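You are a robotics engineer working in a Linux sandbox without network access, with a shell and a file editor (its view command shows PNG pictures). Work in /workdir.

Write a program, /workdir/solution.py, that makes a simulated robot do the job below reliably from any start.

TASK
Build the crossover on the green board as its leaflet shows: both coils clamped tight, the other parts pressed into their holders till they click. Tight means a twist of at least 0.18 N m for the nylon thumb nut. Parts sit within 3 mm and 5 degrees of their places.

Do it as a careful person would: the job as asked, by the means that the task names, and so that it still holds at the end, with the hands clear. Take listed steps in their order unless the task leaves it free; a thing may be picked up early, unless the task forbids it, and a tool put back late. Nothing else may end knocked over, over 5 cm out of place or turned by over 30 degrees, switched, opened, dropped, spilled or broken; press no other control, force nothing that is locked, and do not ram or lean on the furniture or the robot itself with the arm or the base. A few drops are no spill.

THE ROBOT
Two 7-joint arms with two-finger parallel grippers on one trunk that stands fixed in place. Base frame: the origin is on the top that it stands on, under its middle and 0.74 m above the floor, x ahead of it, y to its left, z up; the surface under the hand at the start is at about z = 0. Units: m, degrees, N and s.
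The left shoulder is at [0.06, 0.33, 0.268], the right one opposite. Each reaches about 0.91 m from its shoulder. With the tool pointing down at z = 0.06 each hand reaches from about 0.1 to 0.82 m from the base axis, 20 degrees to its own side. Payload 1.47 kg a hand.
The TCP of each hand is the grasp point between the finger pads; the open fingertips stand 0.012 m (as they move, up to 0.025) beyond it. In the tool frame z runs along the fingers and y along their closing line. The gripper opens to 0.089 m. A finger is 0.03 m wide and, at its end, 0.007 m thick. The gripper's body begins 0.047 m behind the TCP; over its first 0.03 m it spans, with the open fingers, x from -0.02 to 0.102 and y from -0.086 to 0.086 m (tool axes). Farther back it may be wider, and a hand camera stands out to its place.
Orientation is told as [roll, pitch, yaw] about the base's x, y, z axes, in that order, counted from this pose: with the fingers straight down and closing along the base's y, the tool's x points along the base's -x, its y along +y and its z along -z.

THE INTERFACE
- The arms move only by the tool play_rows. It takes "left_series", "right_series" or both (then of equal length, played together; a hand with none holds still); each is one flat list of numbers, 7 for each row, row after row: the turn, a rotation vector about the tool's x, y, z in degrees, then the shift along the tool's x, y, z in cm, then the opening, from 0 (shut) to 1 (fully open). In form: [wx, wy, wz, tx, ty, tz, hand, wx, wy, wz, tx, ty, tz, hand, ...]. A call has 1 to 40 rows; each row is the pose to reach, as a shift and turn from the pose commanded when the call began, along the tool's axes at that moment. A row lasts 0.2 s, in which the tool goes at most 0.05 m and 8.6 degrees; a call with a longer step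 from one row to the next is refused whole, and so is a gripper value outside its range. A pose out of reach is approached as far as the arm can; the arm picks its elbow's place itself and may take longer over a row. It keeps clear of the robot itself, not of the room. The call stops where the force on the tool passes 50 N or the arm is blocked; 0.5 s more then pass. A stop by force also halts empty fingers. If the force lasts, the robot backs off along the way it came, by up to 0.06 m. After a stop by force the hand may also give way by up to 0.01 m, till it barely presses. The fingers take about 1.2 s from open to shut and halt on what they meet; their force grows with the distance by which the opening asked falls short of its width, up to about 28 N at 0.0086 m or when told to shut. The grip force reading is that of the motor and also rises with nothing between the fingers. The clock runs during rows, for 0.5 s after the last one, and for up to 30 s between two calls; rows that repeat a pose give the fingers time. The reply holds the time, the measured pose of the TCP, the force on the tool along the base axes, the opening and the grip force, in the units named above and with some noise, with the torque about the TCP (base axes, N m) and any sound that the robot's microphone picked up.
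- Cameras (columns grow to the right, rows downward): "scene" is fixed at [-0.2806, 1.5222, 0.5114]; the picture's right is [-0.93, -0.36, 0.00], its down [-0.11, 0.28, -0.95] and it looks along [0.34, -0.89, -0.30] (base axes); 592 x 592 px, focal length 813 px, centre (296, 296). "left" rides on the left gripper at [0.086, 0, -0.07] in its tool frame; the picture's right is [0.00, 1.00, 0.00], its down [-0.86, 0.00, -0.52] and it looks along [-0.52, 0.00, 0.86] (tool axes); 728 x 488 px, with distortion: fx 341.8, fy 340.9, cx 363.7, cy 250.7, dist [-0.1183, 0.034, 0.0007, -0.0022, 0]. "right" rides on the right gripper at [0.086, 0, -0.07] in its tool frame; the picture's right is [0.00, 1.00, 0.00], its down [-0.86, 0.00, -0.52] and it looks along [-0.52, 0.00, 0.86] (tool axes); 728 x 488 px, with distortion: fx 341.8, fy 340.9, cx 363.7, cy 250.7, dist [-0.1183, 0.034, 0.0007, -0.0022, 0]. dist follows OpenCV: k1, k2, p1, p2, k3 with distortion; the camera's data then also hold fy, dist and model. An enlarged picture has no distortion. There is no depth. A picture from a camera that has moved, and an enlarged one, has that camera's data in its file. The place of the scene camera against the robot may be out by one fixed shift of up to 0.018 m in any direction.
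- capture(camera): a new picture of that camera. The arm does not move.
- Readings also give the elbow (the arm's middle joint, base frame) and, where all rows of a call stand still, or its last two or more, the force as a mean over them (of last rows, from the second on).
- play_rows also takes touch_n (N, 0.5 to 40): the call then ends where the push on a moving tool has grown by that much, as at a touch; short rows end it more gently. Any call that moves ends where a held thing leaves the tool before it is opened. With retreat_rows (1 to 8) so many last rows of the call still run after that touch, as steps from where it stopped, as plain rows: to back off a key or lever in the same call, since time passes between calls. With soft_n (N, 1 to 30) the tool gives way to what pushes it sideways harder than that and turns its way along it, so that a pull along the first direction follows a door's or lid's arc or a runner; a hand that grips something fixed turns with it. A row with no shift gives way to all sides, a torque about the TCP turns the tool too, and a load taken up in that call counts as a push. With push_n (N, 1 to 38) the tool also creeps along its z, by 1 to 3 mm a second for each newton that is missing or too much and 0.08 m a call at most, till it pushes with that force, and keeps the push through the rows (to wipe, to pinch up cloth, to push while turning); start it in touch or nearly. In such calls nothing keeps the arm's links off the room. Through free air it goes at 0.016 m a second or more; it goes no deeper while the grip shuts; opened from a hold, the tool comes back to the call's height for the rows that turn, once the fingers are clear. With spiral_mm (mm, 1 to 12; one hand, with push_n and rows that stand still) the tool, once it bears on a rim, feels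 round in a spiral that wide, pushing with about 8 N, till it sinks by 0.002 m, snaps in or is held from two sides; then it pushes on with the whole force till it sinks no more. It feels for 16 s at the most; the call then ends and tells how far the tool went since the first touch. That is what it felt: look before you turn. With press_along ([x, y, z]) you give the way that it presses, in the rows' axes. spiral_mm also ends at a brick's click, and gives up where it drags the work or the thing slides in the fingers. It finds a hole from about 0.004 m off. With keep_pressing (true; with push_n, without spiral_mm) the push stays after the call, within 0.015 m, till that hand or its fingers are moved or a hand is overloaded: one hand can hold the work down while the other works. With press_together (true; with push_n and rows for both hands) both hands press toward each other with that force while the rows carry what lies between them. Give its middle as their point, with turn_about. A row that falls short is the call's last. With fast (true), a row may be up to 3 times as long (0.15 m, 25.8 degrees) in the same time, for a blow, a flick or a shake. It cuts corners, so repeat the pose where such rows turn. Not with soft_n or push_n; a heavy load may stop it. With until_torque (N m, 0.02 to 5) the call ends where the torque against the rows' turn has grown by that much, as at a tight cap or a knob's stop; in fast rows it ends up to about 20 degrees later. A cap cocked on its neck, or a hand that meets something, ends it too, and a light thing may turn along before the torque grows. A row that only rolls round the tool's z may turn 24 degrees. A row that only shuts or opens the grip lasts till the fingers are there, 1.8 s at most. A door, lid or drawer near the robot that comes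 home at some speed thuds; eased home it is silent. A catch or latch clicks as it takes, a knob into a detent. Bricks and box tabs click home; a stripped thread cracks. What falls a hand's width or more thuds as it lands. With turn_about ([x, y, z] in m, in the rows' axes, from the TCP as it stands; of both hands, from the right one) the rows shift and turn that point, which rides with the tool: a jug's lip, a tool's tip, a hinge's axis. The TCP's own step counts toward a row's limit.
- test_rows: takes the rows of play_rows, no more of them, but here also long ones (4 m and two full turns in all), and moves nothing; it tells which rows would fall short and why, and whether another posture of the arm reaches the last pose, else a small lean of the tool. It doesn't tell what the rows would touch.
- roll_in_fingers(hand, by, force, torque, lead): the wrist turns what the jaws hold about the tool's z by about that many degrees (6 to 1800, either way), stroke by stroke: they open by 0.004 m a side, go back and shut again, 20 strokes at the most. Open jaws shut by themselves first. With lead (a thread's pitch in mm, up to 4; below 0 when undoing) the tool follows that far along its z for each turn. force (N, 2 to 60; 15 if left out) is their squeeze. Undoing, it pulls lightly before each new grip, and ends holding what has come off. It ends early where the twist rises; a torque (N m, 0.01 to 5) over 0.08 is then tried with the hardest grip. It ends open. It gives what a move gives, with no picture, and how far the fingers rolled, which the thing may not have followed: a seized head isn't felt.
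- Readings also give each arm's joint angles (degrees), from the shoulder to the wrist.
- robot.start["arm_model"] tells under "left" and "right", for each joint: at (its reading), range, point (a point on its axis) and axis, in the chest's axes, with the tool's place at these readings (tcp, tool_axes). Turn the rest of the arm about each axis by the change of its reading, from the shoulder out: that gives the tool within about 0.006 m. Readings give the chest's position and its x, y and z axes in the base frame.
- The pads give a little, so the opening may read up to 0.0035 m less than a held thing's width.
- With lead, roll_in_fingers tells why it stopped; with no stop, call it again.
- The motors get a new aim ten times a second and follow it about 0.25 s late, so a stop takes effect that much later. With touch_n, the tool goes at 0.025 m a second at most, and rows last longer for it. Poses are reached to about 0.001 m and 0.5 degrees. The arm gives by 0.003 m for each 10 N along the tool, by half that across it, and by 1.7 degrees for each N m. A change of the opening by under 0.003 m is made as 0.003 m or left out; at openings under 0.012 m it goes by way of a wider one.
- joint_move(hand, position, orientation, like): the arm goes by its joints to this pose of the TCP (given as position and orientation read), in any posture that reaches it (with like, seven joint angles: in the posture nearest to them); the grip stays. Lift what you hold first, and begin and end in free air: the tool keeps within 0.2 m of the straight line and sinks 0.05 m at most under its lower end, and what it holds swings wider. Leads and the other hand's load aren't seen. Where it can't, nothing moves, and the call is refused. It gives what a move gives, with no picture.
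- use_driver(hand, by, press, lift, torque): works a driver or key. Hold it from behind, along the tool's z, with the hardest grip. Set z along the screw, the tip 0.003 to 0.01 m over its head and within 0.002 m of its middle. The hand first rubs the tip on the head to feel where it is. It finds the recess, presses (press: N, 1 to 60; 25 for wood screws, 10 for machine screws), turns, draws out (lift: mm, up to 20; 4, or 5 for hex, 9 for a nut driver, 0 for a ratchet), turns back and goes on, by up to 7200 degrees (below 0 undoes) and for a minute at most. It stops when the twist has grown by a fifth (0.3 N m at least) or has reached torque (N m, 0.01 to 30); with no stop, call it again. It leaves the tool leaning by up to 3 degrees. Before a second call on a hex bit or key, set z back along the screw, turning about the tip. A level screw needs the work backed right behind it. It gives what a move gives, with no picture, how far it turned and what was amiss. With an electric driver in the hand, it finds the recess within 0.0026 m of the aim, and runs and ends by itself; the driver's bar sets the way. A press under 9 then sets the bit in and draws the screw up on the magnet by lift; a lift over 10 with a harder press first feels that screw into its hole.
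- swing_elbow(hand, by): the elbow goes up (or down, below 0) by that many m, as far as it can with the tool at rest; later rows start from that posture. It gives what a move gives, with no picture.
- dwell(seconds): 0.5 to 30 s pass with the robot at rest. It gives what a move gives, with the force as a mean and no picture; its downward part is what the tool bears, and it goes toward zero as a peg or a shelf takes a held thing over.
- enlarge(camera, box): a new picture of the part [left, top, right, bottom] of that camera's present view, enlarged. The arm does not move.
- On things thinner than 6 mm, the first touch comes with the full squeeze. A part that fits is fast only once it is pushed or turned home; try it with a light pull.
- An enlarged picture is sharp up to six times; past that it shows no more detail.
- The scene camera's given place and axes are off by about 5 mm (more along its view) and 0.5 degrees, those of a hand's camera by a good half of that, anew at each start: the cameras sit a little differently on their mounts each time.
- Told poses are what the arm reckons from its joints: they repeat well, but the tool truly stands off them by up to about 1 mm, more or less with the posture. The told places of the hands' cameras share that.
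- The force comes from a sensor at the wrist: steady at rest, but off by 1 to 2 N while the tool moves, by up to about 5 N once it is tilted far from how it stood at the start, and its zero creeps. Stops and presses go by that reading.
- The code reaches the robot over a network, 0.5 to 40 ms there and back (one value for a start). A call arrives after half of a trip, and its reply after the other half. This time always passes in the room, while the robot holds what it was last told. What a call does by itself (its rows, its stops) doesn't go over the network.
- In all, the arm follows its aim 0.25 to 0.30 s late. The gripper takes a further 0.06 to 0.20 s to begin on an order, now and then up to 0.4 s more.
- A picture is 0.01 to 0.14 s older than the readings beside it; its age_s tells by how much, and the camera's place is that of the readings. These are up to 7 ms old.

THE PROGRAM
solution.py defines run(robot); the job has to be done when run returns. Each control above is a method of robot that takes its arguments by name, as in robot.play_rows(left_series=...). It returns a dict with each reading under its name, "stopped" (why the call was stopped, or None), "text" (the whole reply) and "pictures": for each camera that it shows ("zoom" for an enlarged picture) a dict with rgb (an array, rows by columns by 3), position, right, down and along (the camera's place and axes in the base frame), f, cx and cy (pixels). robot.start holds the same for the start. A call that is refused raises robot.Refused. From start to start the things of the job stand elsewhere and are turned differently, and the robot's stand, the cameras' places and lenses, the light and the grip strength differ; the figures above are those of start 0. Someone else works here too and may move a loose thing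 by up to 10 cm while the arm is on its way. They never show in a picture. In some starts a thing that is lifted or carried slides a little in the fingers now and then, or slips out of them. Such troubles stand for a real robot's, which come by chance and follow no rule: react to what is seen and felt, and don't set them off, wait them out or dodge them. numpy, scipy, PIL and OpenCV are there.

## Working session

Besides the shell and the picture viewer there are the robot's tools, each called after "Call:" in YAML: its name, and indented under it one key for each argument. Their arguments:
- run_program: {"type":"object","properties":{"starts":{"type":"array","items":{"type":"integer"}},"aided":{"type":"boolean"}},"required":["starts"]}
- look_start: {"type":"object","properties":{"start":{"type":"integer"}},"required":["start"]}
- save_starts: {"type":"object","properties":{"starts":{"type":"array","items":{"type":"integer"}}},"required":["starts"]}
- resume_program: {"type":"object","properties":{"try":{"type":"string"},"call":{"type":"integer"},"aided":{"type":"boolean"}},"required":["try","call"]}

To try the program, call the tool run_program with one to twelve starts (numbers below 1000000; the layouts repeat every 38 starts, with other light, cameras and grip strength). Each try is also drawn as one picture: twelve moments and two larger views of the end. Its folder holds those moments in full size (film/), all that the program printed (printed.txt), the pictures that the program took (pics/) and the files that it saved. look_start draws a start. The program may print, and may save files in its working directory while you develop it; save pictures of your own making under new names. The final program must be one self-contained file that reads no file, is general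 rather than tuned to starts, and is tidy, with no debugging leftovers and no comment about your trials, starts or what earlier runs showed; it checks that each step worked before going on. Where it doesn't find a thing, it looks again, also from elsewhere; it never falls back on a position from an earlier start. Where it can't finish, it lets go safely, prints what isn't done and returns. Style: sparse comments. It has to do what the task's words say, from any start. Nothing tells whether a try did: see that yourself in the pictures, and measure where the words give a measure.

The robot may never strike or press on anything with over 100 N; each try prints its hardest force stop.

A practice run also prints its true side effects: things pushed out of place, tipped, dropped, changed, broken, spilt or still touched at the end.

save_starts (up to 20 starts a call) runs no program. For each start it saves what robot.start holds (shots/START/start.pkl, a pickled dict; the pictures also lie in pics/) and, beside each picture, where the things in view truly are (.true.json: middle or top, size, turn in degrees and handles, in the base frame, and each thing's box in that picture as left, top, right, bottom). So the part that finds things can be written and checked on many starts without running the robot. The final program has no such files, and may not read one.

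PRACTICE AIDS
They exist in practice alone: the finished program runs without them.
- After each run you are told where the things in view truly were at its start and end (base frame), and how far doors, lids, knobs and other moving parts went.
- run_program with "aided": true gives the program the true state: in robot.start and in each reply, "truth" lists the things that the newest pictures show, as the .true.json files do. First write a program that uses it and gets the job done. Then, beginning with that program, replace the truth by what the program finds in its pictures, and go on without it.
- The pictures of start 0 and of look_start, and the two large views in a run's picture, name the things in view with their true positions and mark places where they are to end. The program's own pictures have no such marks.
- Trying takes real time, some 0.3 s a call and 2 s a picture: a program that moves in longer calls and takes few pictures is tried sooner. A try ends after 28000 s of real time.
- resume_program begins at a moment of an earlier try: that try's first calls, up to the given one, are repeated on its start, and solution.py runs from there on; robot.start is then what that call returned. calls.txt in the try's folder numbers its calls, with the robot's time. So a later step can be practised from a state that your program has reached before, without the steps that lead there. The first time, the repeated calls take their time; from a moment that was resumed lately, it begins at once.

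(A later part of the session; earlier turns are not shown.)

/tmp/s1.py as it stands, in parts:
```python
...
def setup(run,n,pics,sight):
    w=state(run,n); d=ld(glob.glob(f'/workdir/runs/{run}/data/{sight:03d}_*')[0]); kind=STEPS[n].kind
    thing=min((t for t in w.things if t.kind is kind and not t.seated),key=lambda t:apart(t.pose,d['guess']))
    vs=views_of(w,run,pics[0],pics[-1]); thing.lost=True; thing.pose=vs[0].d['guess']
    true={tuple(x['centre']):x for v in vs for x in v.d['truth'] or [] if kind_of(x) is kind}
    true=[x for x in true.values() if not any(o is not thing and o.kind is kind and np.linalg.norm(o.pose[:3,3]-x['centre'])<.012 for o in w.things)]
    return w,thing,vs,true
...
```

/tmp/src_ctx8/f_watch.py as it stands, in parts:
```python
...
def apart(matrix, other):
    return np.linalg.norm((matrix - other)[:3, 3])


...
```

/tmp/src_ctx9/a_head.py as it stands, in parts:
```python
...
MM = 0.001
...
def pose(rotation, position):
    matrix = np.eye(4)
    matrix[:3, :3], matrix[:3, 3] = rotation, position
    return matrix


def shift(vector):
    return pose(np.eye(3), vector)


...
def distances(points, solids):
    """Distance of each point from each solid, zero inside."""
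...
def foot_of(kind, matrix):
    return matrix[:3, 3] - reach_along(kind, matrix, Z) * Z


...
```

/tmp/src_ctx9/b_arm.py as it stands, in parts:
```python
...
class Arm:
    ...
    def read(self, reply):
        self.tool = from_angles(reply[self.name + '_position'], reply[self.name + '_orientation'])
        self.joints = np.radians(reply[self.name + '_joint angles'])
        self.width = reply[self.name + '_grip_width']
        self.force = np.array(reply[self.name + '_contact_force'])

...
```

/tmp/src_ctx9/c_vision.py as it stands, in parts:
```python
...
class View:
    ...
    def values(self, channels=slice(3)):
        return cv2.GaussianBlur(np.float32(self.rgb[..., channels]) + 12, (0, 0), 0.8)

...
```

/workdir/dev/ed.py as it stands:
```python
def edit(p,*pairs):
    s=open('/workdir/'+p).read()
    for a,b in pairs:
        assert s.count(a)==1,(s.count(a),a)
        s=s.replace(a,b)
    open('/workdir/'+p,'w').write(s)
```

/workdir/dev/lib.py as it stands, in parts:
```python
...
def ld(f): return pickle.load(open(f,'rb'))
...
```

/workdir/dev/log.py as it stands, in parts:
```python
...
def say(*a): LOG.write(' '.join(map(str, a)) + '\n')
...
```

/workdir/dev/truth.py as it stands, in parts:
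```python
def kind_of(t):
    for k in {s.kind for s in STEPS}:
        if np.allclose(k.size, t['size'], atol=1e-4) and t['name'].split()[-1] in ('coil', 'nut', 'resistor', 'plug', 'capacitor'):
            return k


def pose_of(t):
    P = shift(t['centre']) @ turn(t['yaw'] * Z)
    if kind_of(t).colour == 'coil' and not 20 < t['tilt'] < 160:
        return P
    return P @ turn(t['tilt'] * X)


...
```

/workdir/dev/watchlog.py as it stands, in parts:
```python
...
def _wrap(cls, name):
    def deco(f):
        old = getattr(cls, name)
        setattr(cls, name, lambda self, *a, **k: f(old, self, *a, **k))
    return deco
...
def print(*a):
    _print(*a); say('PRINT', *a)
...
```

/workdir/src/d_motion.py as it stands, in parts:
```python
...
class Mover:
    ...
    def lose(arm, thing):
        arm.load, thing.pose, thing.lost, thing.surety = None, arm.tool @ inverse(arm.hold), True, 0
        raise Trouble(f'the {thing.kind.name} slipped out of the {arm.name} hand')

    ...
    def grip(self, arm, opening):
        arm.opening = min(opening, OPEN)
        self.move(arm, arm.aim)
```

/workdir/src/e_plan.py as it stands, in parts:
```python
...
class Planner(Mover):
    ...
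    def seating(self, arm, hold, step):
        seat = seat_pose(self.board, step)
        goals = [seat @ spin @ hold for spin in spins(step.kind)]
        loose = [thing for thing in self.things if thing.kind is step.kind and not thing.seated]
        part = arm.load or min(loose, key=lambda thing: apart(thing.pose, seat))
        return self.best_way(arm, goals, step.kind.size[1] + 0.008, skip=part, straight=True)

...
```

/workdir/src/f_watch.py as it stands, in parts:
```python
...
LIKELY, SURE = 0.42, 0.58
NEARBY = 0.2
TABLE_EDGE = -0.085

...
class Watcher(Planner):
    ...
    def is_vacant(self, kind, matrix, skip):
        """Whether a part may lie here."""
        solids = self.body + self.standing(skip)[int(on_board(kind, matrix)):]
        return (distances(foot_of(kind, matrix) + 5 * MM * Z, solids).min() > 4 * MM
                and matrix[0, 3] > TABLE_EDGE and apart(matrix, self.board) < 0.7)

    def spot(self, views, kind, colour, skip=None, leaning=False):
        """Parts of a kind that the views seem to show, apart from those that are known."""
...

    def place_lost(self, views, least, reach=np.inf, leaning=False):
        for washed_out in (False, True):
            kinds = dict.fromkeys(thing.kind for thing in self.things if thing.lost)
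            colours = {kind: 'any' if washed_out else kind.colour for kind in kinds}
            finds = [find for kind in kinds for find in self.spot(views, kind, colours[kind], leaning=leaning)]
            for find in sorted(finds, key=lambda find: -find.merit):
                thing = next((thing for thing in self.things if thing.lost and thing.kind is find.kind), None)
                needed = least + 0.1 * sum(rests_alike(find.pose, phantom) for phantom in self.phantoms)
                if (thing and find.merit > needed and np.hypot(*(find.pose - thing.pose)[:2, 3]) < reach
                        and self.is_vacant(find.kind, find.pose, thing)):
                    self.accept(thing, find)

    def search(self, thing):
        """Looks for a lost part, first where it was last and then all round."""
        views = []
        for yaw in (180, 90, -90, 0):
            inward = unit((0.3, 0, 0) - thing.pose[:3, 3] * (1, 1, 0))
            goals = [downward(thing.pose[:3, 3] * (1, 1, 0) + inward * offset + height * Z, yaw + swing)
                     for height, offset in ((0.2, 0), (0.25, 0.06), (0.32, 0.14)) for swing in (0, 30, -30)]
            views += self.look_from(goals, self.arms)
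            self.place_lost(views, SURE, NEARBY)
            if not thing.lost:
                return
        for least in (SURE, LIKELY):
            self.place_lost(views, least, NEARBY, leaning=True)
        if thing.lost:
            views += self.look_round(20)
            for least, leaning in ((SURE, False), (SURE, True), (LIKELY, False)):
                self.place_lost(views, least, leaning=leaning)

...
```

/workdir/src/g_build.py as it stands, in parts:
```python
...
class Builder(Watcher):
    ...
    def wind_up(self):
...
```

```bash
cd /workdir; sed -i 's/part = arm.load or min(loose, key=lambda thing: apart(thing.pose, seat))/part = arm.load or min(loose, key=lambda thing: apart(thing.pose, seat), default=None)/' src/e_plan.py; cat dev/xdrop.py; cat build.py
```

```text
# development only: lets go of every part once after its first lift, and gives up with the last part in hand
DROPPED = set()
@_wrap(Builder, 'pick')
def _(old, self, step, seaters):
    old(self, step, seaters); arm = self.holder()
    if step not in DROPPED:
        DROPPED.add(step); rng = np.random.default_rng(int(abs(arm.tool[0, 3]) * 1e6))
        tilt = arm.aim @ turn(rng.uniform(-1, 1) * (22 if step.kind is NUT else 10) * Y)
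        q, ok = arm.follow(tilt[None], arm.joints[None], 10)
        if ok[0] and self.gaps(arm, q, arm.width, arm.load)[0][0] > .01: self.move(arm, tilt)
        self.grip(arm, arm.width + 0.004); say('   DROPPED')
        self.lose(arm, arm.load)
@_wrap(Builder, 'seat')
def _(old, self, way, step):
    if step is STEPS[-1]: raise Stuck('test of giving up')
    return old(self, way, step)
@_wrap(Builder, 'fit')
def _(old, self, step):
    try: old(self, step)
    except Stuck as why:
        if step is STEPS[-1]: raise
        say('GAVE UP', step.label, why); self.wind_up()
        for t in self.things:
            if t.kind is step.kind and t.lost: t.kind = t.kind._replace(colour='white', size=(.2, .1, .1))
import sys
mode=sys.argv[1]
S=lambda *f:''.join(open('/workdir/'+x).read() for x in f)
core=('src/a_head.py','src/b_arm.py','src/c_vision.py','src/d_motion.py','src/e_plan.py','src/f_watch.py')
if mode=='dev':
    s=S(*core,'dev/truth.py','dev/log.py','dev/watchlog.py','src/g_build.py','dev/buildlog.py',*sys.argv[2:])
if mode=='final':
    s=S(*core,'src/g_build.py')
open('/workdir/solution.py','w').write(s)
compile(s,'solution.py','exec')
```

```bash
cd /workdir; cat > dev/xcarry.py <<'E'

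# development only: lets go of every part once, some way into its first carry
DROPPED = set(); NOW = [None]
@_wrap(Mover, 'swing')
def _(old, self, arm, joints, goal=None):
    if arm.load and NOW[0] not in DROPPED:
        DROPPED.add(NOW[0]); rng = np.random.default_rng(int(abs(arm.tool[0, 3]) * 1e6))
        old(self, arm, arm.joints + rng.uniform(.1, .7) * (joints - arm.joints))
        self.grip(arm, arm.width + 0.004); say('   DROPPED', arm.tool[:3, 3] * 1000)
        self.lose(arm, arm.load)
    return old(self, arm, joints, goal)
@_wrap(Builder, 'fit')
def _(old, self, step):
    NOW[0] = step
    try: old(self, step)
    except Stuck as why:
        say('GAVE UP', step.label, why); self.wind_up()
        for t in self.things:
            if t.kind is step.kind and t.lost:
                true = [x for x in ALL.values() if kind_of(x) is t.kind and not any(o is not t and o.kind is t.kind and np.linalg.norm(o.pose[:3, 3] - x['centre']) < .01 for o in self.things)]
                t.lost, t.seated = False, True
                t.pose = pose_of(true[-1]) if true else shift((-1, 0, 0))
ALL = {}
@_wrap(Watcher, 'look')
def _(old, self, arm):
    view = old(self, arm)
    for x in TRUTH[0] or []:
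        if kind_of(x): ALL.pop(tuple(x['centre']), None); ALL[tuple(x['centre'])] = x
    return view
E
python3 build.py dev dev/xcarry.py && python3 dev/undefined.py; awk 'length>120' src/*.py
```

```text
undefined [] []
unused ['leaflet_of']
```

Call:
run_program:
  starts: [190,193,195,197,203,206]
  aided: true

```text
start 190: the program ran to its end; ended at 1664 s after 773 calls; force stops 0; side effects: none; picture: runs/038_start190/film.png
truly, at the start (base frame, m): large coil middle [0.378, 0.571, 0.014], turned -75.0 degrees; small coil middle [0.304, 0.025, 0.01], turned 157.0 degrees; nylon thumb nut middle [0.383, 0.209, 0.008], turned -150.0 degrees; nylon thumb nut middle [0.093, 0.57, 0.008], turned 161.0 degrees; ceramic resistor middle [0.194, 0.613, 0.007], turned -113.0 degrees; ceramic resistor middle [0.242, -0.095, 0.006], turned -6.0 degrees; terminal plug middle [0.447, -0.103, 0.007], turned 143.0 degrees; terminal plug middle [0.321, 0.453, 0.007], turned -58.0 degrees; film capacitor middle [-0.039, 0.103, 0.011], turned 139.0 degrees; film capacitor middle [0.4, 0.119, 0.008], turned 94.0 degrees; round capacitor middle [0.027, 0.163, 0.015], turned 19.0 degrees; round capacitor middle [0.246, 0.421, 0.011], turned 140.0 degrees; crossover leaflet middle [0.536, 0.193, 0.133], turned -88.0 degrees; crossover board middle [0.25, 0.22, 0.035], turned -90.0 degrees; felt pad middle [0.335, -0.19, 0.01], turned 90.0 degrees; window brace middle [0.241, -0.235, 0.047], turned -90.0 degrees
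truly, at the end (base frame, m): large coil middle [0.284, 0.299, 0.035], turned -127.0 degrees; small coil middle [0.292, 0.131, 0.031], turned 160.0 degrees; nylon thumb nut middle [0.285, 0.3, 0.057], turned 130.0 degrees; nylon thumb nut middle [0.292, 0.132, 0.049], turned -90.0 degrees; ceramic resistor middle [0.242, 0.212, 0.031], turned -90.0 degrees; ceramic resistor middle [0.198, 0.212, 0.03], turned 90.0 degrees; terminal plug middle [0.186, 0.308, 0.032], turned -90.0 degrees; film capacitor middle [0.224, 0.298, 0.037], turned 90.0 degrees; film capacitor middle [0.238, 0.134, 0.034], turned 90.0 degrees; round capacitor middle [0.296, 0.232, 0.044], turned -85.0 degrees; round capacitor middle [0.269, 0.156, 0.032], turned 128.0 degrees; small speaker cabinet middle [0.23, -0.51, 0.05], turned -90.0 degrees; small baffle middle [0.4, -0.51, 0.028], turned -90.0 degrees; cone driver middle [0.185, -0.745, 0.023], turned 90.0 degrees; brass thumb screw middle [0.348, -0.75, 0.024], turned 90.0 degrees
L1: the large coil slipped out of the left hand
L2: the small coil slipped out of the left hand
L1: the thumb nut slipped out of the left hand
L2: the thumb nut slipped out of the left hand
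L2: the thumb nut is no longer where it was
L2: the thumb nut has slid in the fingers
R1: the white resistor slipped out of the left hand
R2: the green resistor slipped out of the right hand
IN: the plug slipped out of the right hand
OUT: the plug slipped out of the left hand
C3: the red capacitor slipped out of the left hand
C4: the yellow capacitor slipped out of the right hand
C1: the blue capacitor slipped out of the left hand
C1: the blue capacitor slipped out of the left hand
C2: the black capacitor slipped out of the left hand

start 193: the program ran to its end; ended at 1426 s after 611 calls; force stops 0; side effects: none; picture: runs/038_start193/film.png
truly, at the start (base frame, m): large coil middle [0.361, 0.154, 0.014], turned 71.0 degrees; small coil middle [0.371, -0.432, 0.01], turned 152.0 degrees; nylon thumb nut middle [0.05, -0.418, 0.008], turned -163.0 degrees; nylon thumb nut middle [0.237, -0.022, 0.008], turned 112.0 degrees; ceramic resistor middle [0.474, 0.124, 0.007], turned 57.0 degrees; ceramic resistor middle [0.156, -0.229, 0.006], turned -166.0 degrees; terminal plug middle [0.414, -0.242, 0.007], turned 92.0 degrees; terminal plug middle [0.353, -0.026, 0.007], turned -8.0 degrees; film capacitor middle [0.202, -0.432, 0.011], turned -44.0 degrees; film capacitor middle [0.345, 0.029, 0.008], turned -46.0 degrees; round capacitor middle [0.297, -0.506, 0.015], turned -6.0 degrees; round capacitor middle [0.435, 0.022, 0.011], turned 122.0 degrees; crossover board middle [0.3, -0.23, 0.035], turned -90.0 degrees; crossover leaflet middle [0.598, -0.262, 0.133], turned -96.0 degrees
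truly, at the end (base frame, m): large coil middle [0.504, -0.075, 0.029], turned 174.0 degrees; small coil middle [0.341, -0.318, 0.031], turned 65.0 degrees; nylon thumb nut middle [0.335, -0.15, 0.057], turned -23.0 degrees; nylon thumb nut middle [0.342, -0.318, 0.049], turned -82.0 degrees; ceramic resistor middle [0.292, -0.238, 0.031], turned -90.0 degrees; ceramic resistor middle [0.342, -0.14, 0.027], turned 159.0 degrees; terminal plug middle [0.236, -0.142, 0.032], turned 90.0 degrees; terminal plug middle [0.426, 0.017, 0.011], turned 51.0 degrees; film capacitor middle [0.274, -0.152, 0.037], turned 90.0 degrees; film capacitor middle [0.288, -0.316, 0.034], turned 90.0 degrees; round capacitor middle [0.346, -0.217, 0.044], turned -101.0 degrees; round capacitor middle [0.346, -0.266, 0.039], turned -83.0 degrees; window brace middle [0.239, -0.685, 0.047], turned -90.0 degrees; window brace middle [0.291, -0.685, 0.047], turned -90.0 degrees; horn driver middle [0.24, 0.72, 0.062], turned -90.0 degrees; brace rack middle [0.265, -0.685, 0.014], turned -90.0 degrees
L1: the large coil slipped out of the right hand
L2: the small coil slipped out of the right hand
L1: the thumb nut slipped out of the right hand
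L2: the thumb nut slipped out of the right hand
R1: the white resistor slipped out of the right hand
R2: the green resistor slipped out of the right hand
IN: the plug slipped out of the right hand
OUT: no way to take hold of the plug
C3: the red capacitor slipped out of the right hand
C4: the yellow capacitor slipped out of the left hand
C1: the blue capacitor slipped out of the right hand
C2: the black capacitor slipped out of the right hand

start 195: the program ran to its end; ended at 1416 s after 627 calls; force stops 0; side effects: none; picture: runs/038_start195/film.png
truly, at the start (base frame, m): large coil middle [0.5, 0.151, 0.014], turned -100.0 degrees; small coil middle [0.427, -0.329, 0.01], turned -84.0 degrees; nylon thumb nut middle [0.405, -0.459, 0.008], turned -34.0 degrees; nylon thumb nut middle [0.21, 0.21, 0.008], turned -162.0 degrees; ceramic resistor middle [0.314, 0.305, 0.007], turned -67.0 degrees; ceramic resistor middle [0.206, -0.4, 0.006], turned 114.0 degrees; terminal plug middle [0.422, -0.106, 0.007], turned 82.0 degrees; terminal plug middle [0.369, 0.044, 0.007], turned -114.0 degrees; film capacitor middle [0.347, -0.373, 0.011], turned 131.0 degrees; film capacitor middle [0.082, -0.108, 0.008], turned -92.0 degrees; round capacitor middle [0.424, -0.185, 0.015], turned -15.0 degrees; round capacitor middle [0.19, 0.078, 0.011], turned 74.0 degrees; crossover leaflet middle [0.587, -0.261, 0.133], turned -88.0 degrees; crossover board middle [0.3, -0.13, 0.035], turned -90.0 degrees
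truly, at the end (base frame, m): large coil middle [0.335, -0.05, 0.035], turned -118.0 degrees; small coil middle [0.342, -0.217, 0.031], turned -63.0 degrees; nylon thumb nut middle [0.335, -0.049, 0.057], turned 34.0 degrees; nylon thumb nut middle [0.342, -0.217, 0.049], turned -165.0 degrees; ceramic resistor middle [0.292, -0.137, 0.031], turned -91.0 degrees; ceramic resistor middle [0.248, -0.137, 0.03], turned 90.0 degrees; terminal plug middle [0.244, -0.217, 0.032], turned -90.0 degrees; terminal plug middle [0.236, -0.041, 0.032], turned 90.0 degrees; film capacitor middle [0.274, -0.051, 0.037], turned -90.0 degrees; film capacitor middle [0.288, -0.215, 0.034], turned 90.0 degrees; round capacitor middle [0.346, -0.118, 0.044], turned 47.0 degrees; round capacitor middle [0.345, -0.165, 0.039], turned -79.0 degrees; window brace middle [0.239, -0.585, 0.047], turned -90.0 degrees; window brace middle [0.291, -0.585, 0.047], turned -90.0 degrees; brace rack middle [0.265, -0.585, 0.014], turned -90.0 degrees; felt pad middle [0.385, -0.54, 0.01], turned 90.0 degrees
L1: the large coil slipped out of the right hand
L2: the small coil slipped out of the right hand
L1: the thumb nut slipped out of the right hand
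L2: the thumb nut slipped out of the left hand
R1: the white resistor slipped out of the left hand
R1: the fingers did not close on the white resistor
R2: the green resistor slipped out of the right hand
IN: the plug slipped out of the left hand
OUT: the plug slipped out of the left hand
C3: the red capacitor slipped out of the right hand
C4: the yellow capacitor slipped out of the right hand
C1: the blue capacitor slipped out of the left hand
C2: the black capacitor slipped out of the right hand

start 197: the program ran to its end; ended at 1325 s after 652 calls; force stops 0; side effects: none; picture: runs/038_start197/film.png
truly, at the start (base frame, m): large coil middle [0.101, 0.065, 0.014], turned 145.0 degrees; small coil middle [0.213, -0.451, 0.01], turned 87.0 degrees; nylon thumb nut middle [0.331, -0.395, 0.008], turned -131.0 degrees; nylon thumb nut middle [0.349, 0.145, 0.008], turned -54.0 degrees; ceramic resistor middle [0.382, 0.066, 0.007], turned 131.0 degrees; ceramic resistor middle [0.456, -0.338, 0.006], turned 124.0 degrees; terminal plug middle [0.262, -0.386, 0.007], turned -95.0 degrees; terminal plug middle [0.293, 0.191, 0.007], turned -127.0 degrees; film capacitor middle [0.421, -0.199, 0.011], turned 75.0 degrees; film capacitor middle [0.323, 0.027, 0.008], turned -102.0 degrees; round capacitor middle [0.363, -0.463, 0.015], turned -86.0 degrees; round capacitor middle [0.265, 0.082, 0.011], turned 119.0 degrees; crossover leaflet middle [0.605, -0.122, 0.133], turned -89.0 degrees; crossover board middle [0.3, -0.18, 0.035], turned -90.0 degrees; felt pad middle [0.385, -0.59, 0.01], turned 90.0 degrees
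truly, at the end (base frame, m): large coil middle [0.334, -0.101, 0.035], turned 131.0 degrees; small coil middle [0.331, -0.4, 0.01], turned 89.0 degrees; nylon thumb nut middle [0.53, -0.49, 0.012], turned -76.0 degrees; nylon thumb nut middle [0.335, -0.1, 0.057], turned -25.0 degrees; ceramic resistor middle [0.292, -0.188, 0.031], turned 90.0 degrees; ceramic resistor middle [0.356, -0.279, 0.027], turned 89.0 degrees; terminal plug middle [0.244, -0.268, 0.032], turned 90.0 degrees; terminal plug middle [0.236, -0.092, 0.032], turned 90.0 degrees; film capacitor middle [0.274, -0.102, 0.037], turned 90.0 degrees; film capacitor middle [0.288, -0.266, 0.034], turned 90.0 degrees; round capacitor middle [0.346, -0.168, 0.044], turned -20.0 degrees; round capacitor middle [0.346, -0.216, 0.039], turned -135.0 degrees; window brace middle [0.239, -0.635, 0.047], turned -90.0 degrees; window brace middle [0.291, -0.635, 0.047], turned -90.0 degrees; brace rack middle [0.265, -0.635, 0.014], turned -90.0 degrees; felt pad middle [0.385, -0.59, 0.01], turned 90.0 degrees
L1: the large coil slipped out of the right hand
L2: the small coil slipped out of the right hand
L1: the thumb nut slipped out of the left hand
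L2: no way to take hold of the thumb nut
R1: the white resistor slipped out of the left hand
R2: the green resistor slipped out of the right hand
IN: the plug slipped out of the right hand
OUT: the plug slipped out of the right hand
C3: the red capacitor slipped out of the left hand
C4: the yellow capacitor slipped out of the left hand
C1: the blue capacitor slipped out of the right hand
C2: the black capacitor slipped out of the right hand

start 203: the program ran to its end; ended at 1533 s after 692 calls; force stops 0; side effects: none; picture: runs/038_start203/film.png
truly, at the start (base frame, m): large coil middle [0.344, 0.245, 0.014], turned -82.0 degrees; small coil middle [0.299, -0.365, 0.01], turned 93.0 degrees; nylon thumb nut middle [0.343, -0.462, 0.008], turned -101.0 degrees; nylon thumb nut middle [0.354, 0.109, 0.008], turned -24.0 degrees; ceramic resistor middle [0.512, 0.123, 0.007], turned 36.0 degrees; ceramic resistor middle [0.222, -0.401, 0.006], turned 37.0 degrees; terminal plug middle [0.426, -0.117, 0.007], turned -22.0 degrees; terminal plug middle [0.256, 0.161, 0.007], turned -86.0 degrees; film capacitor middle [0.198, -0.321, 0.011], turned 87.0 degrees; film capacitor middle [0.042, 0.116, 0.008], turned -109.0 degrees; round capacitor middle [0.172, -0.035, 0.015], turned -104.0 degrees; round capacitor middle [0.179, -0.121, 0.011], turned -57.0 degrees; crossover board middle [0.3, -0.13, 0.035], turned -90.0 degrees; crossover leaflet middle [0.597, -0.175, 0.133], turned -97.0 degrees
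truly, at the end (base frame, m): large coil middle [0.335, -0.05, 0.035], turned -57.0 degrees; small coil middle [0.341, -0.218, 0.031], turned 143.0 degrees; nylon thumb nut middle [0.335, -0.05, 0.057], turned 10.0 degrees; nylon thumb nut middle [0.342, -0.218, 0.049], turned -94.0 degrees; ceramic resistor middle [0.292, -0.138, 0.031], turned 90.0 degrees; ceramic resistor middle [0.248, -0.138, 0.03], turned 90.0 degrees; terminal plug middle [0.236, -0.042, 0.032], turned 90.0 degrees; terminal plug middle [0.244, -0.218, 0.032], turned -90.0 degrees; film capacitor middle [0.274, -0.052, 0.037], turned 90.0 degrees; film capacitor middle [0.288, -0.216, 0.034], turned 90.0 degrees; round capacitor middle [0.346, -0.166, 0.039], turned -30.0 degrees; window brace middle [0.239, -0.585, 0.047], turned -90.0 degrees; window brace middle [0.291, -0.585, 0.047], turned -90.0 degrees; brace rack middle [0.265, -0.585, 0.014], turned -90.0 degrees; felt pad middle [0.385, -0.54, 0.01], turned 90.0 degrees; felt pad middle [0.38, -0.635, 0.01], turned 90.0 degrees
L1: the large coil slipped out of the right hand
L2: the small coil slipped out of the right hand
L1: the thumb nut slipped out of the right hand
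L2: the thumb nut slipped out of the right hand
R1: the white resistor slipped out of the right hand
R2: the green resistor slipped out of the right hand
IN: the plug slipped out of the right hand
OUT: the plug slipped out of the left hand
C3: the red capacitor slipped out of the right hand
C4: the yellow capacitor slipped out of the right hand
C1: the blue capacitor slipped out of the left hand
C2: the black capacitor slipped out of the left hand

start 206: the program ran to its end; ended at 1518 s after 693 calls; force stops 0; side effects: none; picture: runs/038_start206/film.png
truly, at the start (base frame, m): large coil middle [0.551, 0.377, 0.014], turned -61.0 degrees; small coil middle [0.413, -0.236, 0.01], turned 116.0 degrees; nylon thumb nut middle [0.115, -0.037, 0.008], turned -76.0 degrees; nylon thumb nut middle [0.341, 0.22, 0.008], turned 130.0 degrees; ceramic resistor middle [0.205, 0.346, 0.007], turned 133.0 degrees; ceramic resistor middle [0.1, -0.108, 0.006], turned -145.0 degrees; terminal plug middle [0.418, 0.009, 0.007], turned -58.0 degrees; terminal plug middle [0.174, 0.018, 0.007], turned -6.0 degrees; film capacitor middle [0.223, -0.221, 0.011], turned 106.0 degrees; film capacitor middle [0.093, 0.156, 0.008], turned 62.0 degrees; round capacitor middle [0.53, -0.2, 0.015], turned 110.0 degrees; round capacitor middle [0.242, 0.184, 0.011], turned 54.0 degrees; crossover leaflet middle [0.585, 0.084, 0.133], turned -84.0 degrees; crossover board middle [0.3, 0.02, 0.035], turned -90.0 degrees
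truly, at the end (base frame, m): large coil middle [0.334, 0.1, 0.035], turned -131.0 degrees; small coil middle [0.341, -0.068, 0.031], turned 126.0 degrees; nylon thumb nut middle [0.342, -0.068, 0.049], turned -94.0 degrees; nylon thumb nut middle [0.335, 0.1, 0.057], turned -142.0 degrees; ceramic resistor middle [0.292, 0.012, 0.031], turned 90.0 degrees; ceramic resistor middle [0.248, 0.012, 0.03], turned 90.0 degrees; terminal plug middle [0.236, 0.108, 0.032], turned 90.0 degrees; terminal plug middle [0.244, -0.068, 0.032], turned 90.0 degrees; film capacitor middle [0.274, 0.098, 0.037], turned 90.0 degrees; film capacitor middle [0.288, -0.066, 0.034], turned -90.0 degrees; round capacitor middle [0.346, 0.032, 0.044], turned 115.0 degrees; round capacitor middle [0.346, -0.016, 0.039], turned -11.0 degrees; window brace middle [0.239, -0.435, 0.047], turned -90.0 degrees; window brace middle [0.291, -0.435, 0.047], turned -90.0 degrees; small speaker cabinet middle [0.28, -0.71, 0.05], turned -90.0 degrees; brace rack middle [0.265, -0.435, 0.014], turned -90.0 degrees
L1: the large coil slipped out of the left hand
L1: the large coil slipped out of the left hand
L2: the small coil slipped out of the left hand
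L1: the thumb nut slipped out of the left hand
L2: the thumb nut slipped out of the left hand
R1: the white resistor slipped out of the left hand
R2: the green resistor slipped out of the left hand
IN: the plug slipped out of the left hand
OUT: the plug slipped out of the right hand
C3: the red capacitor slipped out of the right hand
C4: the yellow capacitor slipped out of the left hand
C1: the blue capacitor slipped out of the right hand
C1: the hand met something on its way down
C1: the hand met something on its way down
C2: the black capacitor slipped out of the right hand
```

```bash
cd /workdir; python3 dev/drops.py 038; grep -h "GAVE UP" runs/038*/log.txt
```

```text
190 L1 large coil       pic 21+1  129  269  14 tilt   0 err 0.5 m0.62 | tr 0 
190 L2 small coil       pic 25+1   53 -171  10 tilt   0 err 0.9 m0.68 | tr 0 
190 L1 thumb nut        pic 29+4  -56  161  13 tilt  90 err 7.2 m0.48 | tr 0 
190 L2 thumb nut        pic 37+4   36   81  57 tilt   0 err 75.8 m0.44 | tr 2 
190 R1 white resistor   pic 72+1   71  262   7 tilt  90 err 0.7 m0.73 | tr 0 
190 R2 green resistor   pic 80+1  -33 -289   9 tilt 180 err 0.3 m0.79 | tr 0 
190 IN plug             pic 89+1  128 -321  11 tilt   0 err 0.4 m0.87 | tr 0 
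190 OUT plug            pic 93+1   19  287   7 tilt  90 err 0.5 m0.61 | tr 0 
190 C3 red capacitor    pic 100+1 -310 -124  11 tilt  90 err 0.4 m1.01 | tr 0 
190 C4 yellow capacitor pic 108+1   75 -168   8 tilt  90 err 0.8 m0.85 | tr 0 
190 C1 blue capacitor   pic 117+1 -205  -55  15 tilt  90 err 0.9 m0.78 | tr 1 
190 C2 black capacitor  pic 128+18   20  -63  32 tilt  90 NOTFOUND | tr 0 GAVEUP
193 L1 large coil       pic 21+18  203  156  29 tilt  90 NOTFOUND | tr 0 GAVEUP
193 L2 small coil       pic 40+2   32 -240  10 tilt   0 err 0.6 m0.61 | tr 0 
193 L1 thumb nut        pic 45+1 -163  145   8 tilt 180 err 0.8 m0.67 | tr 0 
193 L2 thumb nut        pic 52+1  -70  374   8 tilt   0 err 1.3 m0.72 | tr 0 
193 R1 white resistor   pic 56+1  131  314   7 tilt  90 err 0.2 m0.84 | tr 0 
193 R2 green resistor   pic 63+18   41   91  27 tilt  90 NOTFOUND | tr 0 GAVEUP
193 IN plug             pic 82+4  125  247  11 tilt   0 err 54.0 m0.44 | tr 0 
193 C3 red capacitor    pic 112+1   76 -181  11 tilt  90 err 0.7 m0.78 | tr 0 
193 C4 yellow capacitor pic 118+1    2  325   8 tilt  90 err 0.4 m0.73 | tr 0 
193 C1 blue capacitor   pic 125+1   37 -215  15 tilt  90 err 0.4 m0.87 | tr 0 
193 C2 black capacitor  pic 133+1  171  190  11 tilt  90 err 0.4 m0.72 | tr 0 
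195 L1 large coil       pic 21+1  136  201  14 tilt   0 err 0.6 m0.62 | tr 0 
195 L2 small coil       pic 25+4   77 -122  31 tilt   0 err 0.6 m0.56 | tr 0 
195 L1 thumb nut        pic 32+1  125 -276   8 tilt   0 err 0.2 m0.70 | tr 0 
195 L2 thumb nut        pic 37+2  121  313   8 tilt 180 err 1.4 m0.68 | tr 0 
195 R1 white resistor   pic 45+1  -63  292   7 tilt  90 err 1.1 m0.76 | tr 1 
195 R2 green resistor   pic 53+1   15 -292   6 tilt  90 err 0.7 m0.93 | tr 0 
195 IN plug             pic 60+1   55  217   7 tilt  90 err 0.9 m0.64 | tr 0 
195 OUT plug            pic 68+2  146  123   7 tilt  90 err 0.2 m0.67 | tr 0 
195 C3 red capacitor    pic 75+4  -54  -54  39 tilt  16 err 0.5 m0.78 | tr 0 
195 C4 yellow capacitor pic 84+1 -206    9   8 tilt  90 err 0.1 m1.01 | tr 0 
195 C1 blue capacitor   pic 91+1  127  -88  15 tilt  90 err 0.8 m0.70 | tr 0 
195 C2 black capacitor  pic 99+4 -236  122  11 tilt  90 err 2.7 m0.55 | tr 0 
197 L1 large coil       pic 21+2  -33  211  14 tilt   0 err 0.9 m0.62 | tr 0 
197 L2 small coil       pic 26+18   31 -220  10 tilt   0 NOTFOUND | tr 0 GAVEUP
197 L1 thumb nut        pic 45+1  103  299   8 tilt 180 err 0.3 m0.80 | tr 0 
197 R1 white resistor   pic 71+1    4  238   7 tilt  90 err 0.3 m0.96 | tr 0 
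197 R2 green resistor   pic 79+18   56  -99  27 tilt  90 NOTFOUND | tr 0 GAVEUP
197 IN plug             pic 98+1 -177   41   7 tilt  90 err 0.4 m0.76 | tr 0 
197 OUT plug            pic 105+1    1  212   7 tilt  90 err 0.3 m0.69 | tr 0 
197 C3 red capacitor    pic 113+4   70   34  36 tilt 108 err 0.3 m0.87 | tr 0 
197 C4 yellow capacitor pic 124+1 -121  227   8 tilt  90 err 0.9 m0.86 | tr 0 
197 C1 blue capacitor   pic 130+1   54 -280  15 tilt  90 err 0.6 m0.83 | tr 0 
197 C2 black capacitor  pic 137+1 -135  163  11 tilt  90 err 1.4 m0.65 | tr 0 
203 L1 large coil       pic 21+1   62  181  14 tilt   0 err 0.1 m0.63 | tr 0 
203 L2 small coil       pic 25+1   13 -209  10 tilt   0 err 0.7 m0.67 | tr 0 
203 L1 thumb nut        pic 29+1  -24  326   8 tilt 180 err 0.8 m0.70 | tr 0 
203 L2 thumb nut        pic 34+18 -161  530  13 tilt  90 err 0.5 m0.49 | tr 0 
203 R1 white resistor   pic 60+1   47  200   7 tilt  90 err 0.4 m0.92 | tr 0 
203 R2 green resistor   pic 66+1  -61 -241   6 tilt  90 err 0.4 m0.93 | tr 0 
203 IN plug             pic 73+1   21  165   7 tilt  90 err 0.2 m0.85 | tr 0 
203 OUT plug            pic 82+1   69  224   7 tilt  90 err 0.7 m0.63 | tr 0 
203 C3 red capacitor    pic 89+1  139   29  11 tilt  90 err 0.3 m0.78 | tr 0 
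203 C4 yellow capacitor pic 95+1 -143  190  13 tilt 180 err 0.2 m0.91 | tr 0 
203 C1 blue capacitor   pic 106+18  -98  764  15 tilt  90 NOTFOUND | tr 0 GAVEUP
203 C2 black capacitor  pic 126+18 -335   48  11 tilt  90 err 0.6 m0.66 | tr 0 
206 L2 small coil       pic 28+1   87 -186  10 tilt   0 err 0.4 m0.66 | tr 0 
206 L1 thumb nut        pic 32+1   14  265   8 tilt   0 err 0.5 m0.69 | tr 0 
206 L2 thumb nut        pic 36+1 -124  -86   8 tilt   0 err 0.5 m0.73 | tr 0 
206 R1 white resistor   pic 41+1  131  -43  15 tilt  97 err 8.3 m0.74 | tr 0 
206 R2 green resistor   pic 49+1 -166  -97   6 tilt  90 err 0.7 m0.86 | tr 0 
206 IN plug             pic 56+4   65  -24  32 tilt 180 err 1.0 m0.68 | tr 0 
206 OUT plug            pic 68+1    8 -169  13 tilt  90 err 0.2 m0.76 | tr 0 
206 C3 red capacitor    pic 77+1  -79 -175  11 tilt  90 err 0.2 m1.00 | tr 0 
206 C4 yellow capacitor pic 86+1  -44 -256   8 tilt  90 err 0.7 m0.92 | tr 0 
206 C1 blue capacitor   pic 92+18  106 -369  15 tilt  90 err 0.2 m0.77 | tr 2 
206 C2 black capacitor  pic 120+4   41  -43  40 tilt  90 err 0.8 m0.53 | tr 0 
GAVE UP C2 the black capacitor is not to be seen
GAVE UP L1 the large coil is not to be seen
GAVE UP R2 the green resistor is not to be seen
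GAVE UP OUT the plug is not to be seen
GAVE UP L2 the small coil is not to be seen
GAVE UP L2 the thumb nut is not to be seen
GAVE UP R2 the green resistor is not to be seen
GAVE UP C1 the blue capacitor is not to be seen
```

```bash
cd /workdir; cat dev/at.py; cat > /tmp/m1.py <<'E'
exec(open('/workdir/dev/lib.py').read())
cases=[('038_start193',(.503,-.074,.029),21,24),('038_start197',(.331,-.4,.01),26,29),('038_start193',(.425,.017,.011),82,85),('038_start190',(.27,.157,.032),128,131),('038_start193',(.341,-.139,.027),63,66),('038_start190',(.245,.36,.013),37,40)]
rows=[]
for run,P,a,b in cases:
    ims=[]
    for n in range(a,b+1):
        p=ld(glob.glob(f'/workdir/runs/{run}/data/{n:03d}_*')[0])['pic']; q=np.array(P)-p['position']; x,y,z=(q@np.array(p[k]) for k in('right','down','along')); r=(x*x+y*y)/z/z; s=1-.118*r+.034*r*r
        im=cv2.getRectSubPix(np.ascontiguousarray(p['rgb'][:,:,::-1]),(180,180),(p['cx']+p['f']*s*x/z,p['cy']+p['f']*s*y/z)); ims.append(im)
    rows.append(np.hstack(ims))
cv2.imwrite('/workdir/view/a.jpg',np.vstack([np.hstack(rows[i:i+2]) for i in (0,2,4)]))
E
python3 /tmp/m1.py
```

```text
# crops around a base-frame point in data/*.pkl pictures that show it: at.py RUN x y z from to
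import os,sys,glob,pickle,cv2,numpy as np
run=sys.argv[1]; P=np.array(sys.argv[2:5],float); ims=[]
for n in range(int(sys.argv[5]),int(sys.argv[6])+1):
    d=pickle.load(open(glob.glob(f'/workdir/runs/{run}/data/{n:03d}_*')[0],'rb')); p=d['pic']
    q=P-np.array(p['position']); x,y,z=(q@np.array(p[k]) for k in('right','down','along')); r=(x*x+y*y)/z/z; s=1-.118*r+.034*r*r; u,v=p['cx']+p['f']*s*x/z,p['cy']+p['f']*s*y/z
    if z<0 or not(0<u<728 and 0<v<488): continue
    im=cv2.getRectSubPix(np.ascontiguousarray(p['rgb'][:,:,::-1]),(int(os.environ.get("S",140)),)*2,(u,v)); im=cv2.resize(im,(300,300),interpolation=cv2.INTER_CUBIC); cv2.putText(im,str(n),(4,16),0,.55,(0,0,255),2); ims.append(im)
ims=ims[:int(os.environ.get('N',5))]
while len(ims)%5: ims.append(ims[0]*0)
cv2.imwrite('/workdir/view/a.jpg',np.vstack([np.hstack(ims[i:i+5]) for i in range(0,len(ims),5)]))
```

View /workdir/view/a.jpg

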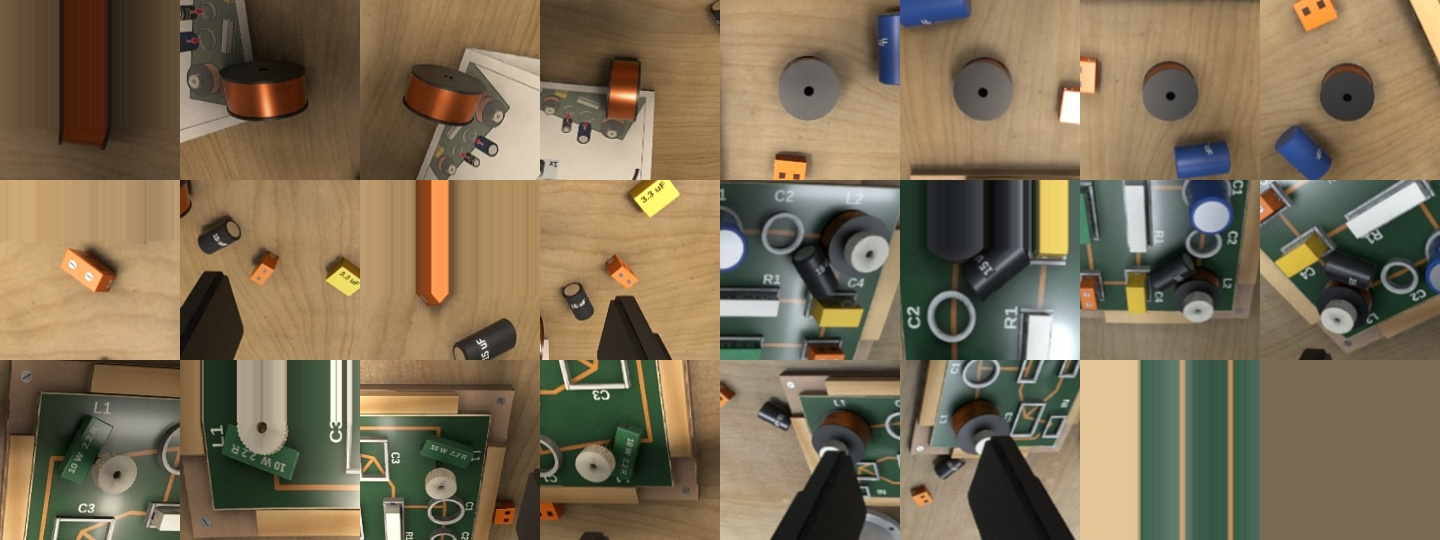

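```bash
cd /workdir; cat seg.sh; W=200 ./seg.sh 038_start193 'STEP IN' 'STEP C3' | grep -v -E "^ *[0-9.]+ (joint|play)" | head -70; W=200 ./seg.sh 038_start190 'STEP L2 thumb' 'STEP R1' | grep -v -E "^ *[0-9.]+ (joint|play)"| grep -v "pic " | head -40
```

```text
#!/bin/bash
# seg.sh run 'STEP a' 'STEP b'
awk "/$2/,/$3/" runs/$1/log.txt | sed 's/: the force on the tool changed.*/ T/;s/  */ /g;s/stopped in row/stop/' | cut -c1-${W:-165}
STEP IN plug cpu 102
 pic 81 sight
 accept plug merit 0.95 sure 18 err [ 0.7 -0.7 0. ] dz0 dy0 tilt 90/90 
 DROPPED [ 341.2 -106.6 126.2]
PRINT IN: the plug slipped out of the right hand
 SEARCH plug [ 320.7 -114.9 112.4]
 pic 82 search
 pic 83 search
 pic 84 search
 pic 85 search
 accept plug merit 0.44 sure 0 err [ 35.2 -40.5 -5.9] dz79 dy84 tilt 79/0 BIGERR MOVED 199
 FOUND [461.2 -23.5 5.1] err [ 35.2 -40.5 -5.9] dz79 dy84 tilt 79/0 BIGERR {'name': 'terminal plug', 'centre': [0.426, 0.017, 0.011], 'size': [0.026, 0.014, 0.022], 'yaw': 51.0, 'tilt': 0, 'foot_top_z
 pic 86 sight
 accept plug merit 0.85 sure 16 err [-0.5 -0.9 0. ] dz0 dy0 tilt 90/90 
 pic 87 held
 held q0.71 slid [-0.1 -0. 0.3] rot [0. 0. 0.] 
 inhand plug err [ 0.4 -0.7 0.4] dz0 dy0 tilt 90/90 board [0. 0.]
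 pic 88 sight
 accept plug merit 1.06 sure 31 err [-0.3 -0.9 0. ] dz0 dy0 tilt 90/90 
 pic 89 offer
 pic 90 offer
 held q0.62 slid [-0.1 0. 0.9] rot [0. 0. 0.] 
 held q0.64 slid [-1.1 0.1 2. ] rot [0. 0. 0.] 
 offer plug err [-0.6 -0.7 0.2] dz0 dy0 tilt 0/0 sure 35
 pic 91 seat
 held q0.60 slid [-0.6 0.6 -0. ] rot [0. 0. 0.] 
 inhand plug err [-0.4 0.9 -0.8] dz1 dy1 tilt 0/1 board [0.9 0. ]
STEP OUT plug cpu 111
PRINT OUT: no way to take hold of the plug
 SEARCH plug [461.2 -23.5 5.1]
 pic 92 search
 pic 93 search
 pic 94 search
 pic 95 search
 pic 96 search
 pic 97 search
 pic 98 search
 pic 99 search
 pic 100 search
 pic 101 search
 pic 102 search
 pic 103 search
 pic 104 search
 pic 105 search
 pic 106 search
 pic 107 search
 pic 108 search
 pic 109 search
 NOTFOUND [461.2 -23.5 5.1] err [ 35.2 -40.5 -5.9] dz79 dy84 tilt 79/0 BIGERR {'name': 'terminal plug', 'centre': [0.426, 0.017, 0.011], 'size': [0.026, 0.014, 0.022], 'yaw': 51.0, 'tilt': 0, 'foot_to
GAVE UP OUT the plug is not to be seen
END cpu 155
STEP C3 red capacitor cpu 155
STEP L2 thumb nut cpu 66
 accept thumb nut merit 0.49 sure inf err [2.3 2.2 6.2] dz23 dy0 tilt 70/90 BIGERR 
 held q0.43 slid [-0.2 1. 3.3] rot [0. 0. 0.] SLID
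 inhand thumb nut err [ 3.3 -0.3 -2.8] dz1 dy0 tilt 90/90 BIGERR board [0. 0.]
 REFUSED joint_move was refused: it found no way there; nothing moved [477. 187.4 215.2] [ 38. -21. -11. 154. 83. 1. -46.]
 REFUSED joint_move was refused: it found no way there; nothing moved [477. 187.4 215.2] [ 38. -21. -11. 154. 83. 1. -46.]
 DROPPED [477.2 187.5 215.4]
PRINT L2: the thumb nut slipped out of the left hand
 SEARCH thumb nut [483.2 179.5 203.5]
 accept thumb nut merit 0.44 sure inf err [ 37.9 -59.5 -27.6] dz111 dy0 tilt 111/0 BIGERR MOVED 244
 FOUND [322.9 240.5 29.4] err [ 37.9 -59.5 -27.6] dz111 dy0 tilt 111/0 BIGERR {'name': 'nylon thumb nut', 'centre': [0.285, 0.3, 0.057], 'size': [0.026, 0.026, 0.016], 'yaw': 129.0, 'tilt': 0, 'foot_t
PRINT L2: the thumb nut is no longer where it was
 SEARCH thumb nut [322.9 240.5 29.4]
 accept thumb nut merit 0.67 sure inf err [-0.2 -0.2 0. ] dz0 dy0 tilt 180/180 MOVED 382
 FOUND [ 298.8 -140.2 8. ] err [-0.2 -0.2 0. ] dz0 dy0 tilt 180/180 {'name': 'nylon thumb nut', 'centre': [0.299, -0.14, 0.008], 'size': [0.026, 0.026, 0.016], 'yaw': 107.0, 'tilt': 180, 'foot_top_z':
 accept thumb nut merit 0.56 sure inf err [-0.3 0.3 0. ] dz0 dy0 tilt 180/180 
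 held q0.23 slid [-0.2 0.1 0. ] rot [0. 0. 0.] 
 inhand thumb nut err [-0.5 -0.1 0.9] dz0 dy0 tilt 180/180 board [0. 0.]
 accept thumb nut merit 0.48 sure inf err [-0.1 -0.7 0. ] dz1 dy0 tilt 90/90 
 held q0.33 slid [-0. 0.1 -1.2] rot [0. 0. 0.] 
 inhand thumb nut err [ 0. -0. -1.1] dz0 dy0 tilt 90/90 board [0. 0.]
 accept thumb nut merit 0.73 sure inf err [-0.7 -0.6 0. ] dz0 dy0 tilt 0/0 
 held q0.31 slid [-0.5 0. -4.6] rot [0. 0. 0.] SLID
 inhand thumb nut err [ 0.1 -0.2 -0.2] dz0 dy0 tilt 0/0 board [ 0.6 -0.2]
PRINT L2: the thumb nut has slid in the fingers
 held q0.31 slid [ 0.1 -0.1 -0.1] rot [0. 0. 0.] 
 inhand thumb nut err [ 1.1 0.2 -0.3] dz0 dy0 tilt 0/0 board [0. 0.]
 accept thumb nut merit 0.78 sure inf err [-0.6 -0.5 0. ] dz0 dy0 tilt 0/0 
 held q0.30 slid [ 0. -0. -0.9] rot [0. 0. 0.] 
 inhand thumb nut err [ 0.8 -0.8 -0.7] dz0 dy0 tilt 0/0 board [0.1 0. ]
 752.4 roll_ r {'by': 1800} [291.3 131.3 69.9] F [0.1 0.3 0. ] w38.1 g0 fingers rolled: 1210.0 | strokes: 7
 812.9 roll_ r {'by': 1800} [291.4 131. 67.4] F [ 0. 0.6 -0.1] w38.1 g0 fingers rolled: 880.0 | strokes: 6
 836.4 roll_ r {'by': 1800} [291.8 131.3 66.9] F [-0.1 0.3 0.1] w38.1 g0 fingers rolled: 82.0 | strokes: 3 | stopped: the twist at the wrist rose to the torque asked for
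STEP R1 white resistor cpu 109
```

```bash
cd /workdir; cat > /tmp/e9.py <<'E'
from dev.ed import edit
edit('src/f_watch.py',
("NEARBY = 0.2\n","NEARBY, FAR = 0.2, 0.7\n"),
("""        return (distances(foot_of(kind, matrix) + 5 * MM * Z, solids).min() > 4 * MM
                and matrix[0, 3] > TABLE_EDGE and apart(matrix, self.board) < 0.7)
""","""        return matrix[0, 3] > TABLE_EDGE and distances(foot_of(kind, matrix) + 5 * MM * Z, solids).min() > 4 * MM
"""),
("reach=np.inf, leaning","reach=FAR, leaning"),
("""    def search(self, thing):
""","""    def take_stock(self, views, thing):
        \"\"\"Finds the parts around a lost one anew, as it may have knocked one away and taken its place.\"\"\"
        around = [other for other in self.things if not (other.seated or other.lost or other.kind is thing.kind)
                  and apart(other.pose, thing.pose) < 2 * NEARBY]
        for other in around:
            other.lost = True
        self.place_lost(views, SURE, NEARBY)
        for other in around:
            other.lost = other.lost and not self.is_vacant(other.kind, other.pose, other)

    def search(self, thing):
"""),
("""        for least in (SURE, LIKELY):
""","""        self.take_stock(views, thing)
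        for least in (SURE, LIKELY):
"""))
E
PYTHONPATH=. python3 /tmp/e9.py
cat > /tmp/s3.py <<'E'
exec(open('/tmp/s1.py').read().split("if __name__")[0])
for i,(run,n,pics,sight) in enumerate(cases(sys.argv[1])):
    if len(pics)<4 or i%2!=int(sys.argv[2]): continue
    w,thing,vs,true=setup(run,n,pics,sight); t0=time.process_time(); it=iter(vs[:4]); used=[0]
    def lf(*a): used[0]+=1; return [next(it)]
    def lr(*a): used[0]+=14; return vs[4:]
    w.look_from,w.look_round=lf,lr; before=[t.pose for t in w.things]
    w.search(thing); e=min([np.linalg.norm(thing.pose[:3,3]-x['centre']) for x in true],default=1)
    ch=['%s %s'%(t.kind.name,'LOST' if t.lost else '%.0f'%(apart(t.pose,b)*1000)) for t,b in zip(w.things,before) if t is not thing and (t.lost or apart(t.pose,b)>.003)]
    print(run[-3:],n,thing.kind.name,len(pics),used,'LOST' if thing.lost else 'err %.1f'%(e*1000),ch,'cpu %.0f'%(time.process_time()-t0),flush=True)
E
(python3 /tmp/s3.py 038 0 > /tmp/s1_0.txt 2>&1 &); python3 /tmp/s3.py 038 1 > /tmp/s1_1.txt 2>&1; sleep 30; cat /tmp/s1_0.txt /tmp/s1_1.txt
```

```text
190 2 thumb nut 4 [4] err 7.2 ['black capacitor 60'] cpu 14
193 0 large coil 18 [18] LOST ['plug 6'] cpu 17
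193 6 plug 4 [4] err 0.5 ['black capacitor 51'] cpu 2
195 1 small coil 4 [4] err 0.6 ['plug 158', 'plug 161'] cpu 12
195 11 black capacitor 4 [4] err 2.8 [] cpu 5
197 1 small coil 18 [4] err 0.6 ['thumb nut LOST'] cpu 7
197 8 red capacitor 4 [4] err 0.3 ['yellow capacitor 13', 'black capacitor 70'] cpu 3
203 10 blue capacitor 18 [18] LOST [] cpu 12
206 11 black capacitor 4 [4] err 0.7 [] cpu 5
190 3 thumb nut 4 [4] err 381.8 [] cpu 13
190 11 black capacitor 18 [18] LOST [] cpu 35
193 5 green resistor 18 [18] LOST ['plug 6', 'black capacitor 51'] cpu 16
195 8 red capacitor 4 [4] err 0.5 [] cpu 4
197 5 green resistor 18 [18] LOST ['black capacitor 78'] cpu 20
203 3 thumb nut 18 [18] err 0.5 [] cpu 42
203 11 black capacitor 18 [18] err 0.6 [] cpu 9
206 6 plug 4 [4] err 1.0 [] cpu 4
206 10 blue capacitor 18 [18] err 0.2 [] cpu 6
```

```bash
cd /workdir; cat > /tmp/s4.py <<'E'
exec(open('/tmp/s1.py').read().split("if __name__")[0])
for i,(run,n,pics,sight) in enumerate(cases('038')):
    if (run[-3:],n) not in {('190',2),('197',8),('203',10),('197',1)}: continue
    w,thing,vs,true=setup(run,n,pics,sight); print(run,n,thing.pose[:3,3],[t['centre'] for t in true])
    if n==10:
        for f in w.spot(vs,thing.kind,'blue'): print(f.merit,f.pose[:3,3],len(f.views))
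        continue
    w.take_stock(vs[:4],thing); T=[x for v in vs for x in v.d['truth']]
    print([(t.kind.name,t.lost,round(1000*min([np.linalg.norm(t.pose[:3,3]-x['centre']) for x in T if kind_of(x) is t.kind],default=-1))) for t in w.things if not t.seated])
E
python3 /tmp/s4.py
```

```text
038_start190 2 [0.205 0.519 0.109] [[0.193, 0.38, 0.013]]
[('thumb nut', False, 1), ('thumb nut', True, 169), ('white resistor', False, 0), ('green resistor', False, 1), ('plug', False, 1), ('plug', False, 1), ('red capacitor', False, 0), ('yellow capacitor', False, 1), ('blue capacitor', False, 1), ('black capacitor', False, 0)]
038_start197 1 [ 0.303 -0.383  0.123] [[0.331, -0.4, 0.01]]
[('small coil', False, 1), ('thumb nut', True, 221), ('thumb nut', False, 1), ('white resistor', False, 1), ('green resistor', False, 0), ('plug', False, 0), ('plug', False, 1), ('red capacitor', False, 1), ('yellow capacitor', False, 0), ('blue capacitor', False, 0), ('black capacitor', False, 0)]
038_start197 8 [ 0.378 -0.148  0.116] [[0.37, -0.146, 0.036]]
[('red capacitor', True, 81), ('yellow capacitor', False, 1), ('blue capacitor', False, 2), ('black capacitor', False, 4)]
038_start203 10 [0.315 0.018 0.109] [[0.202, 0.633, 0.015]]
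0.30731697135512775 [0.202 0.634 0.015] 4
```

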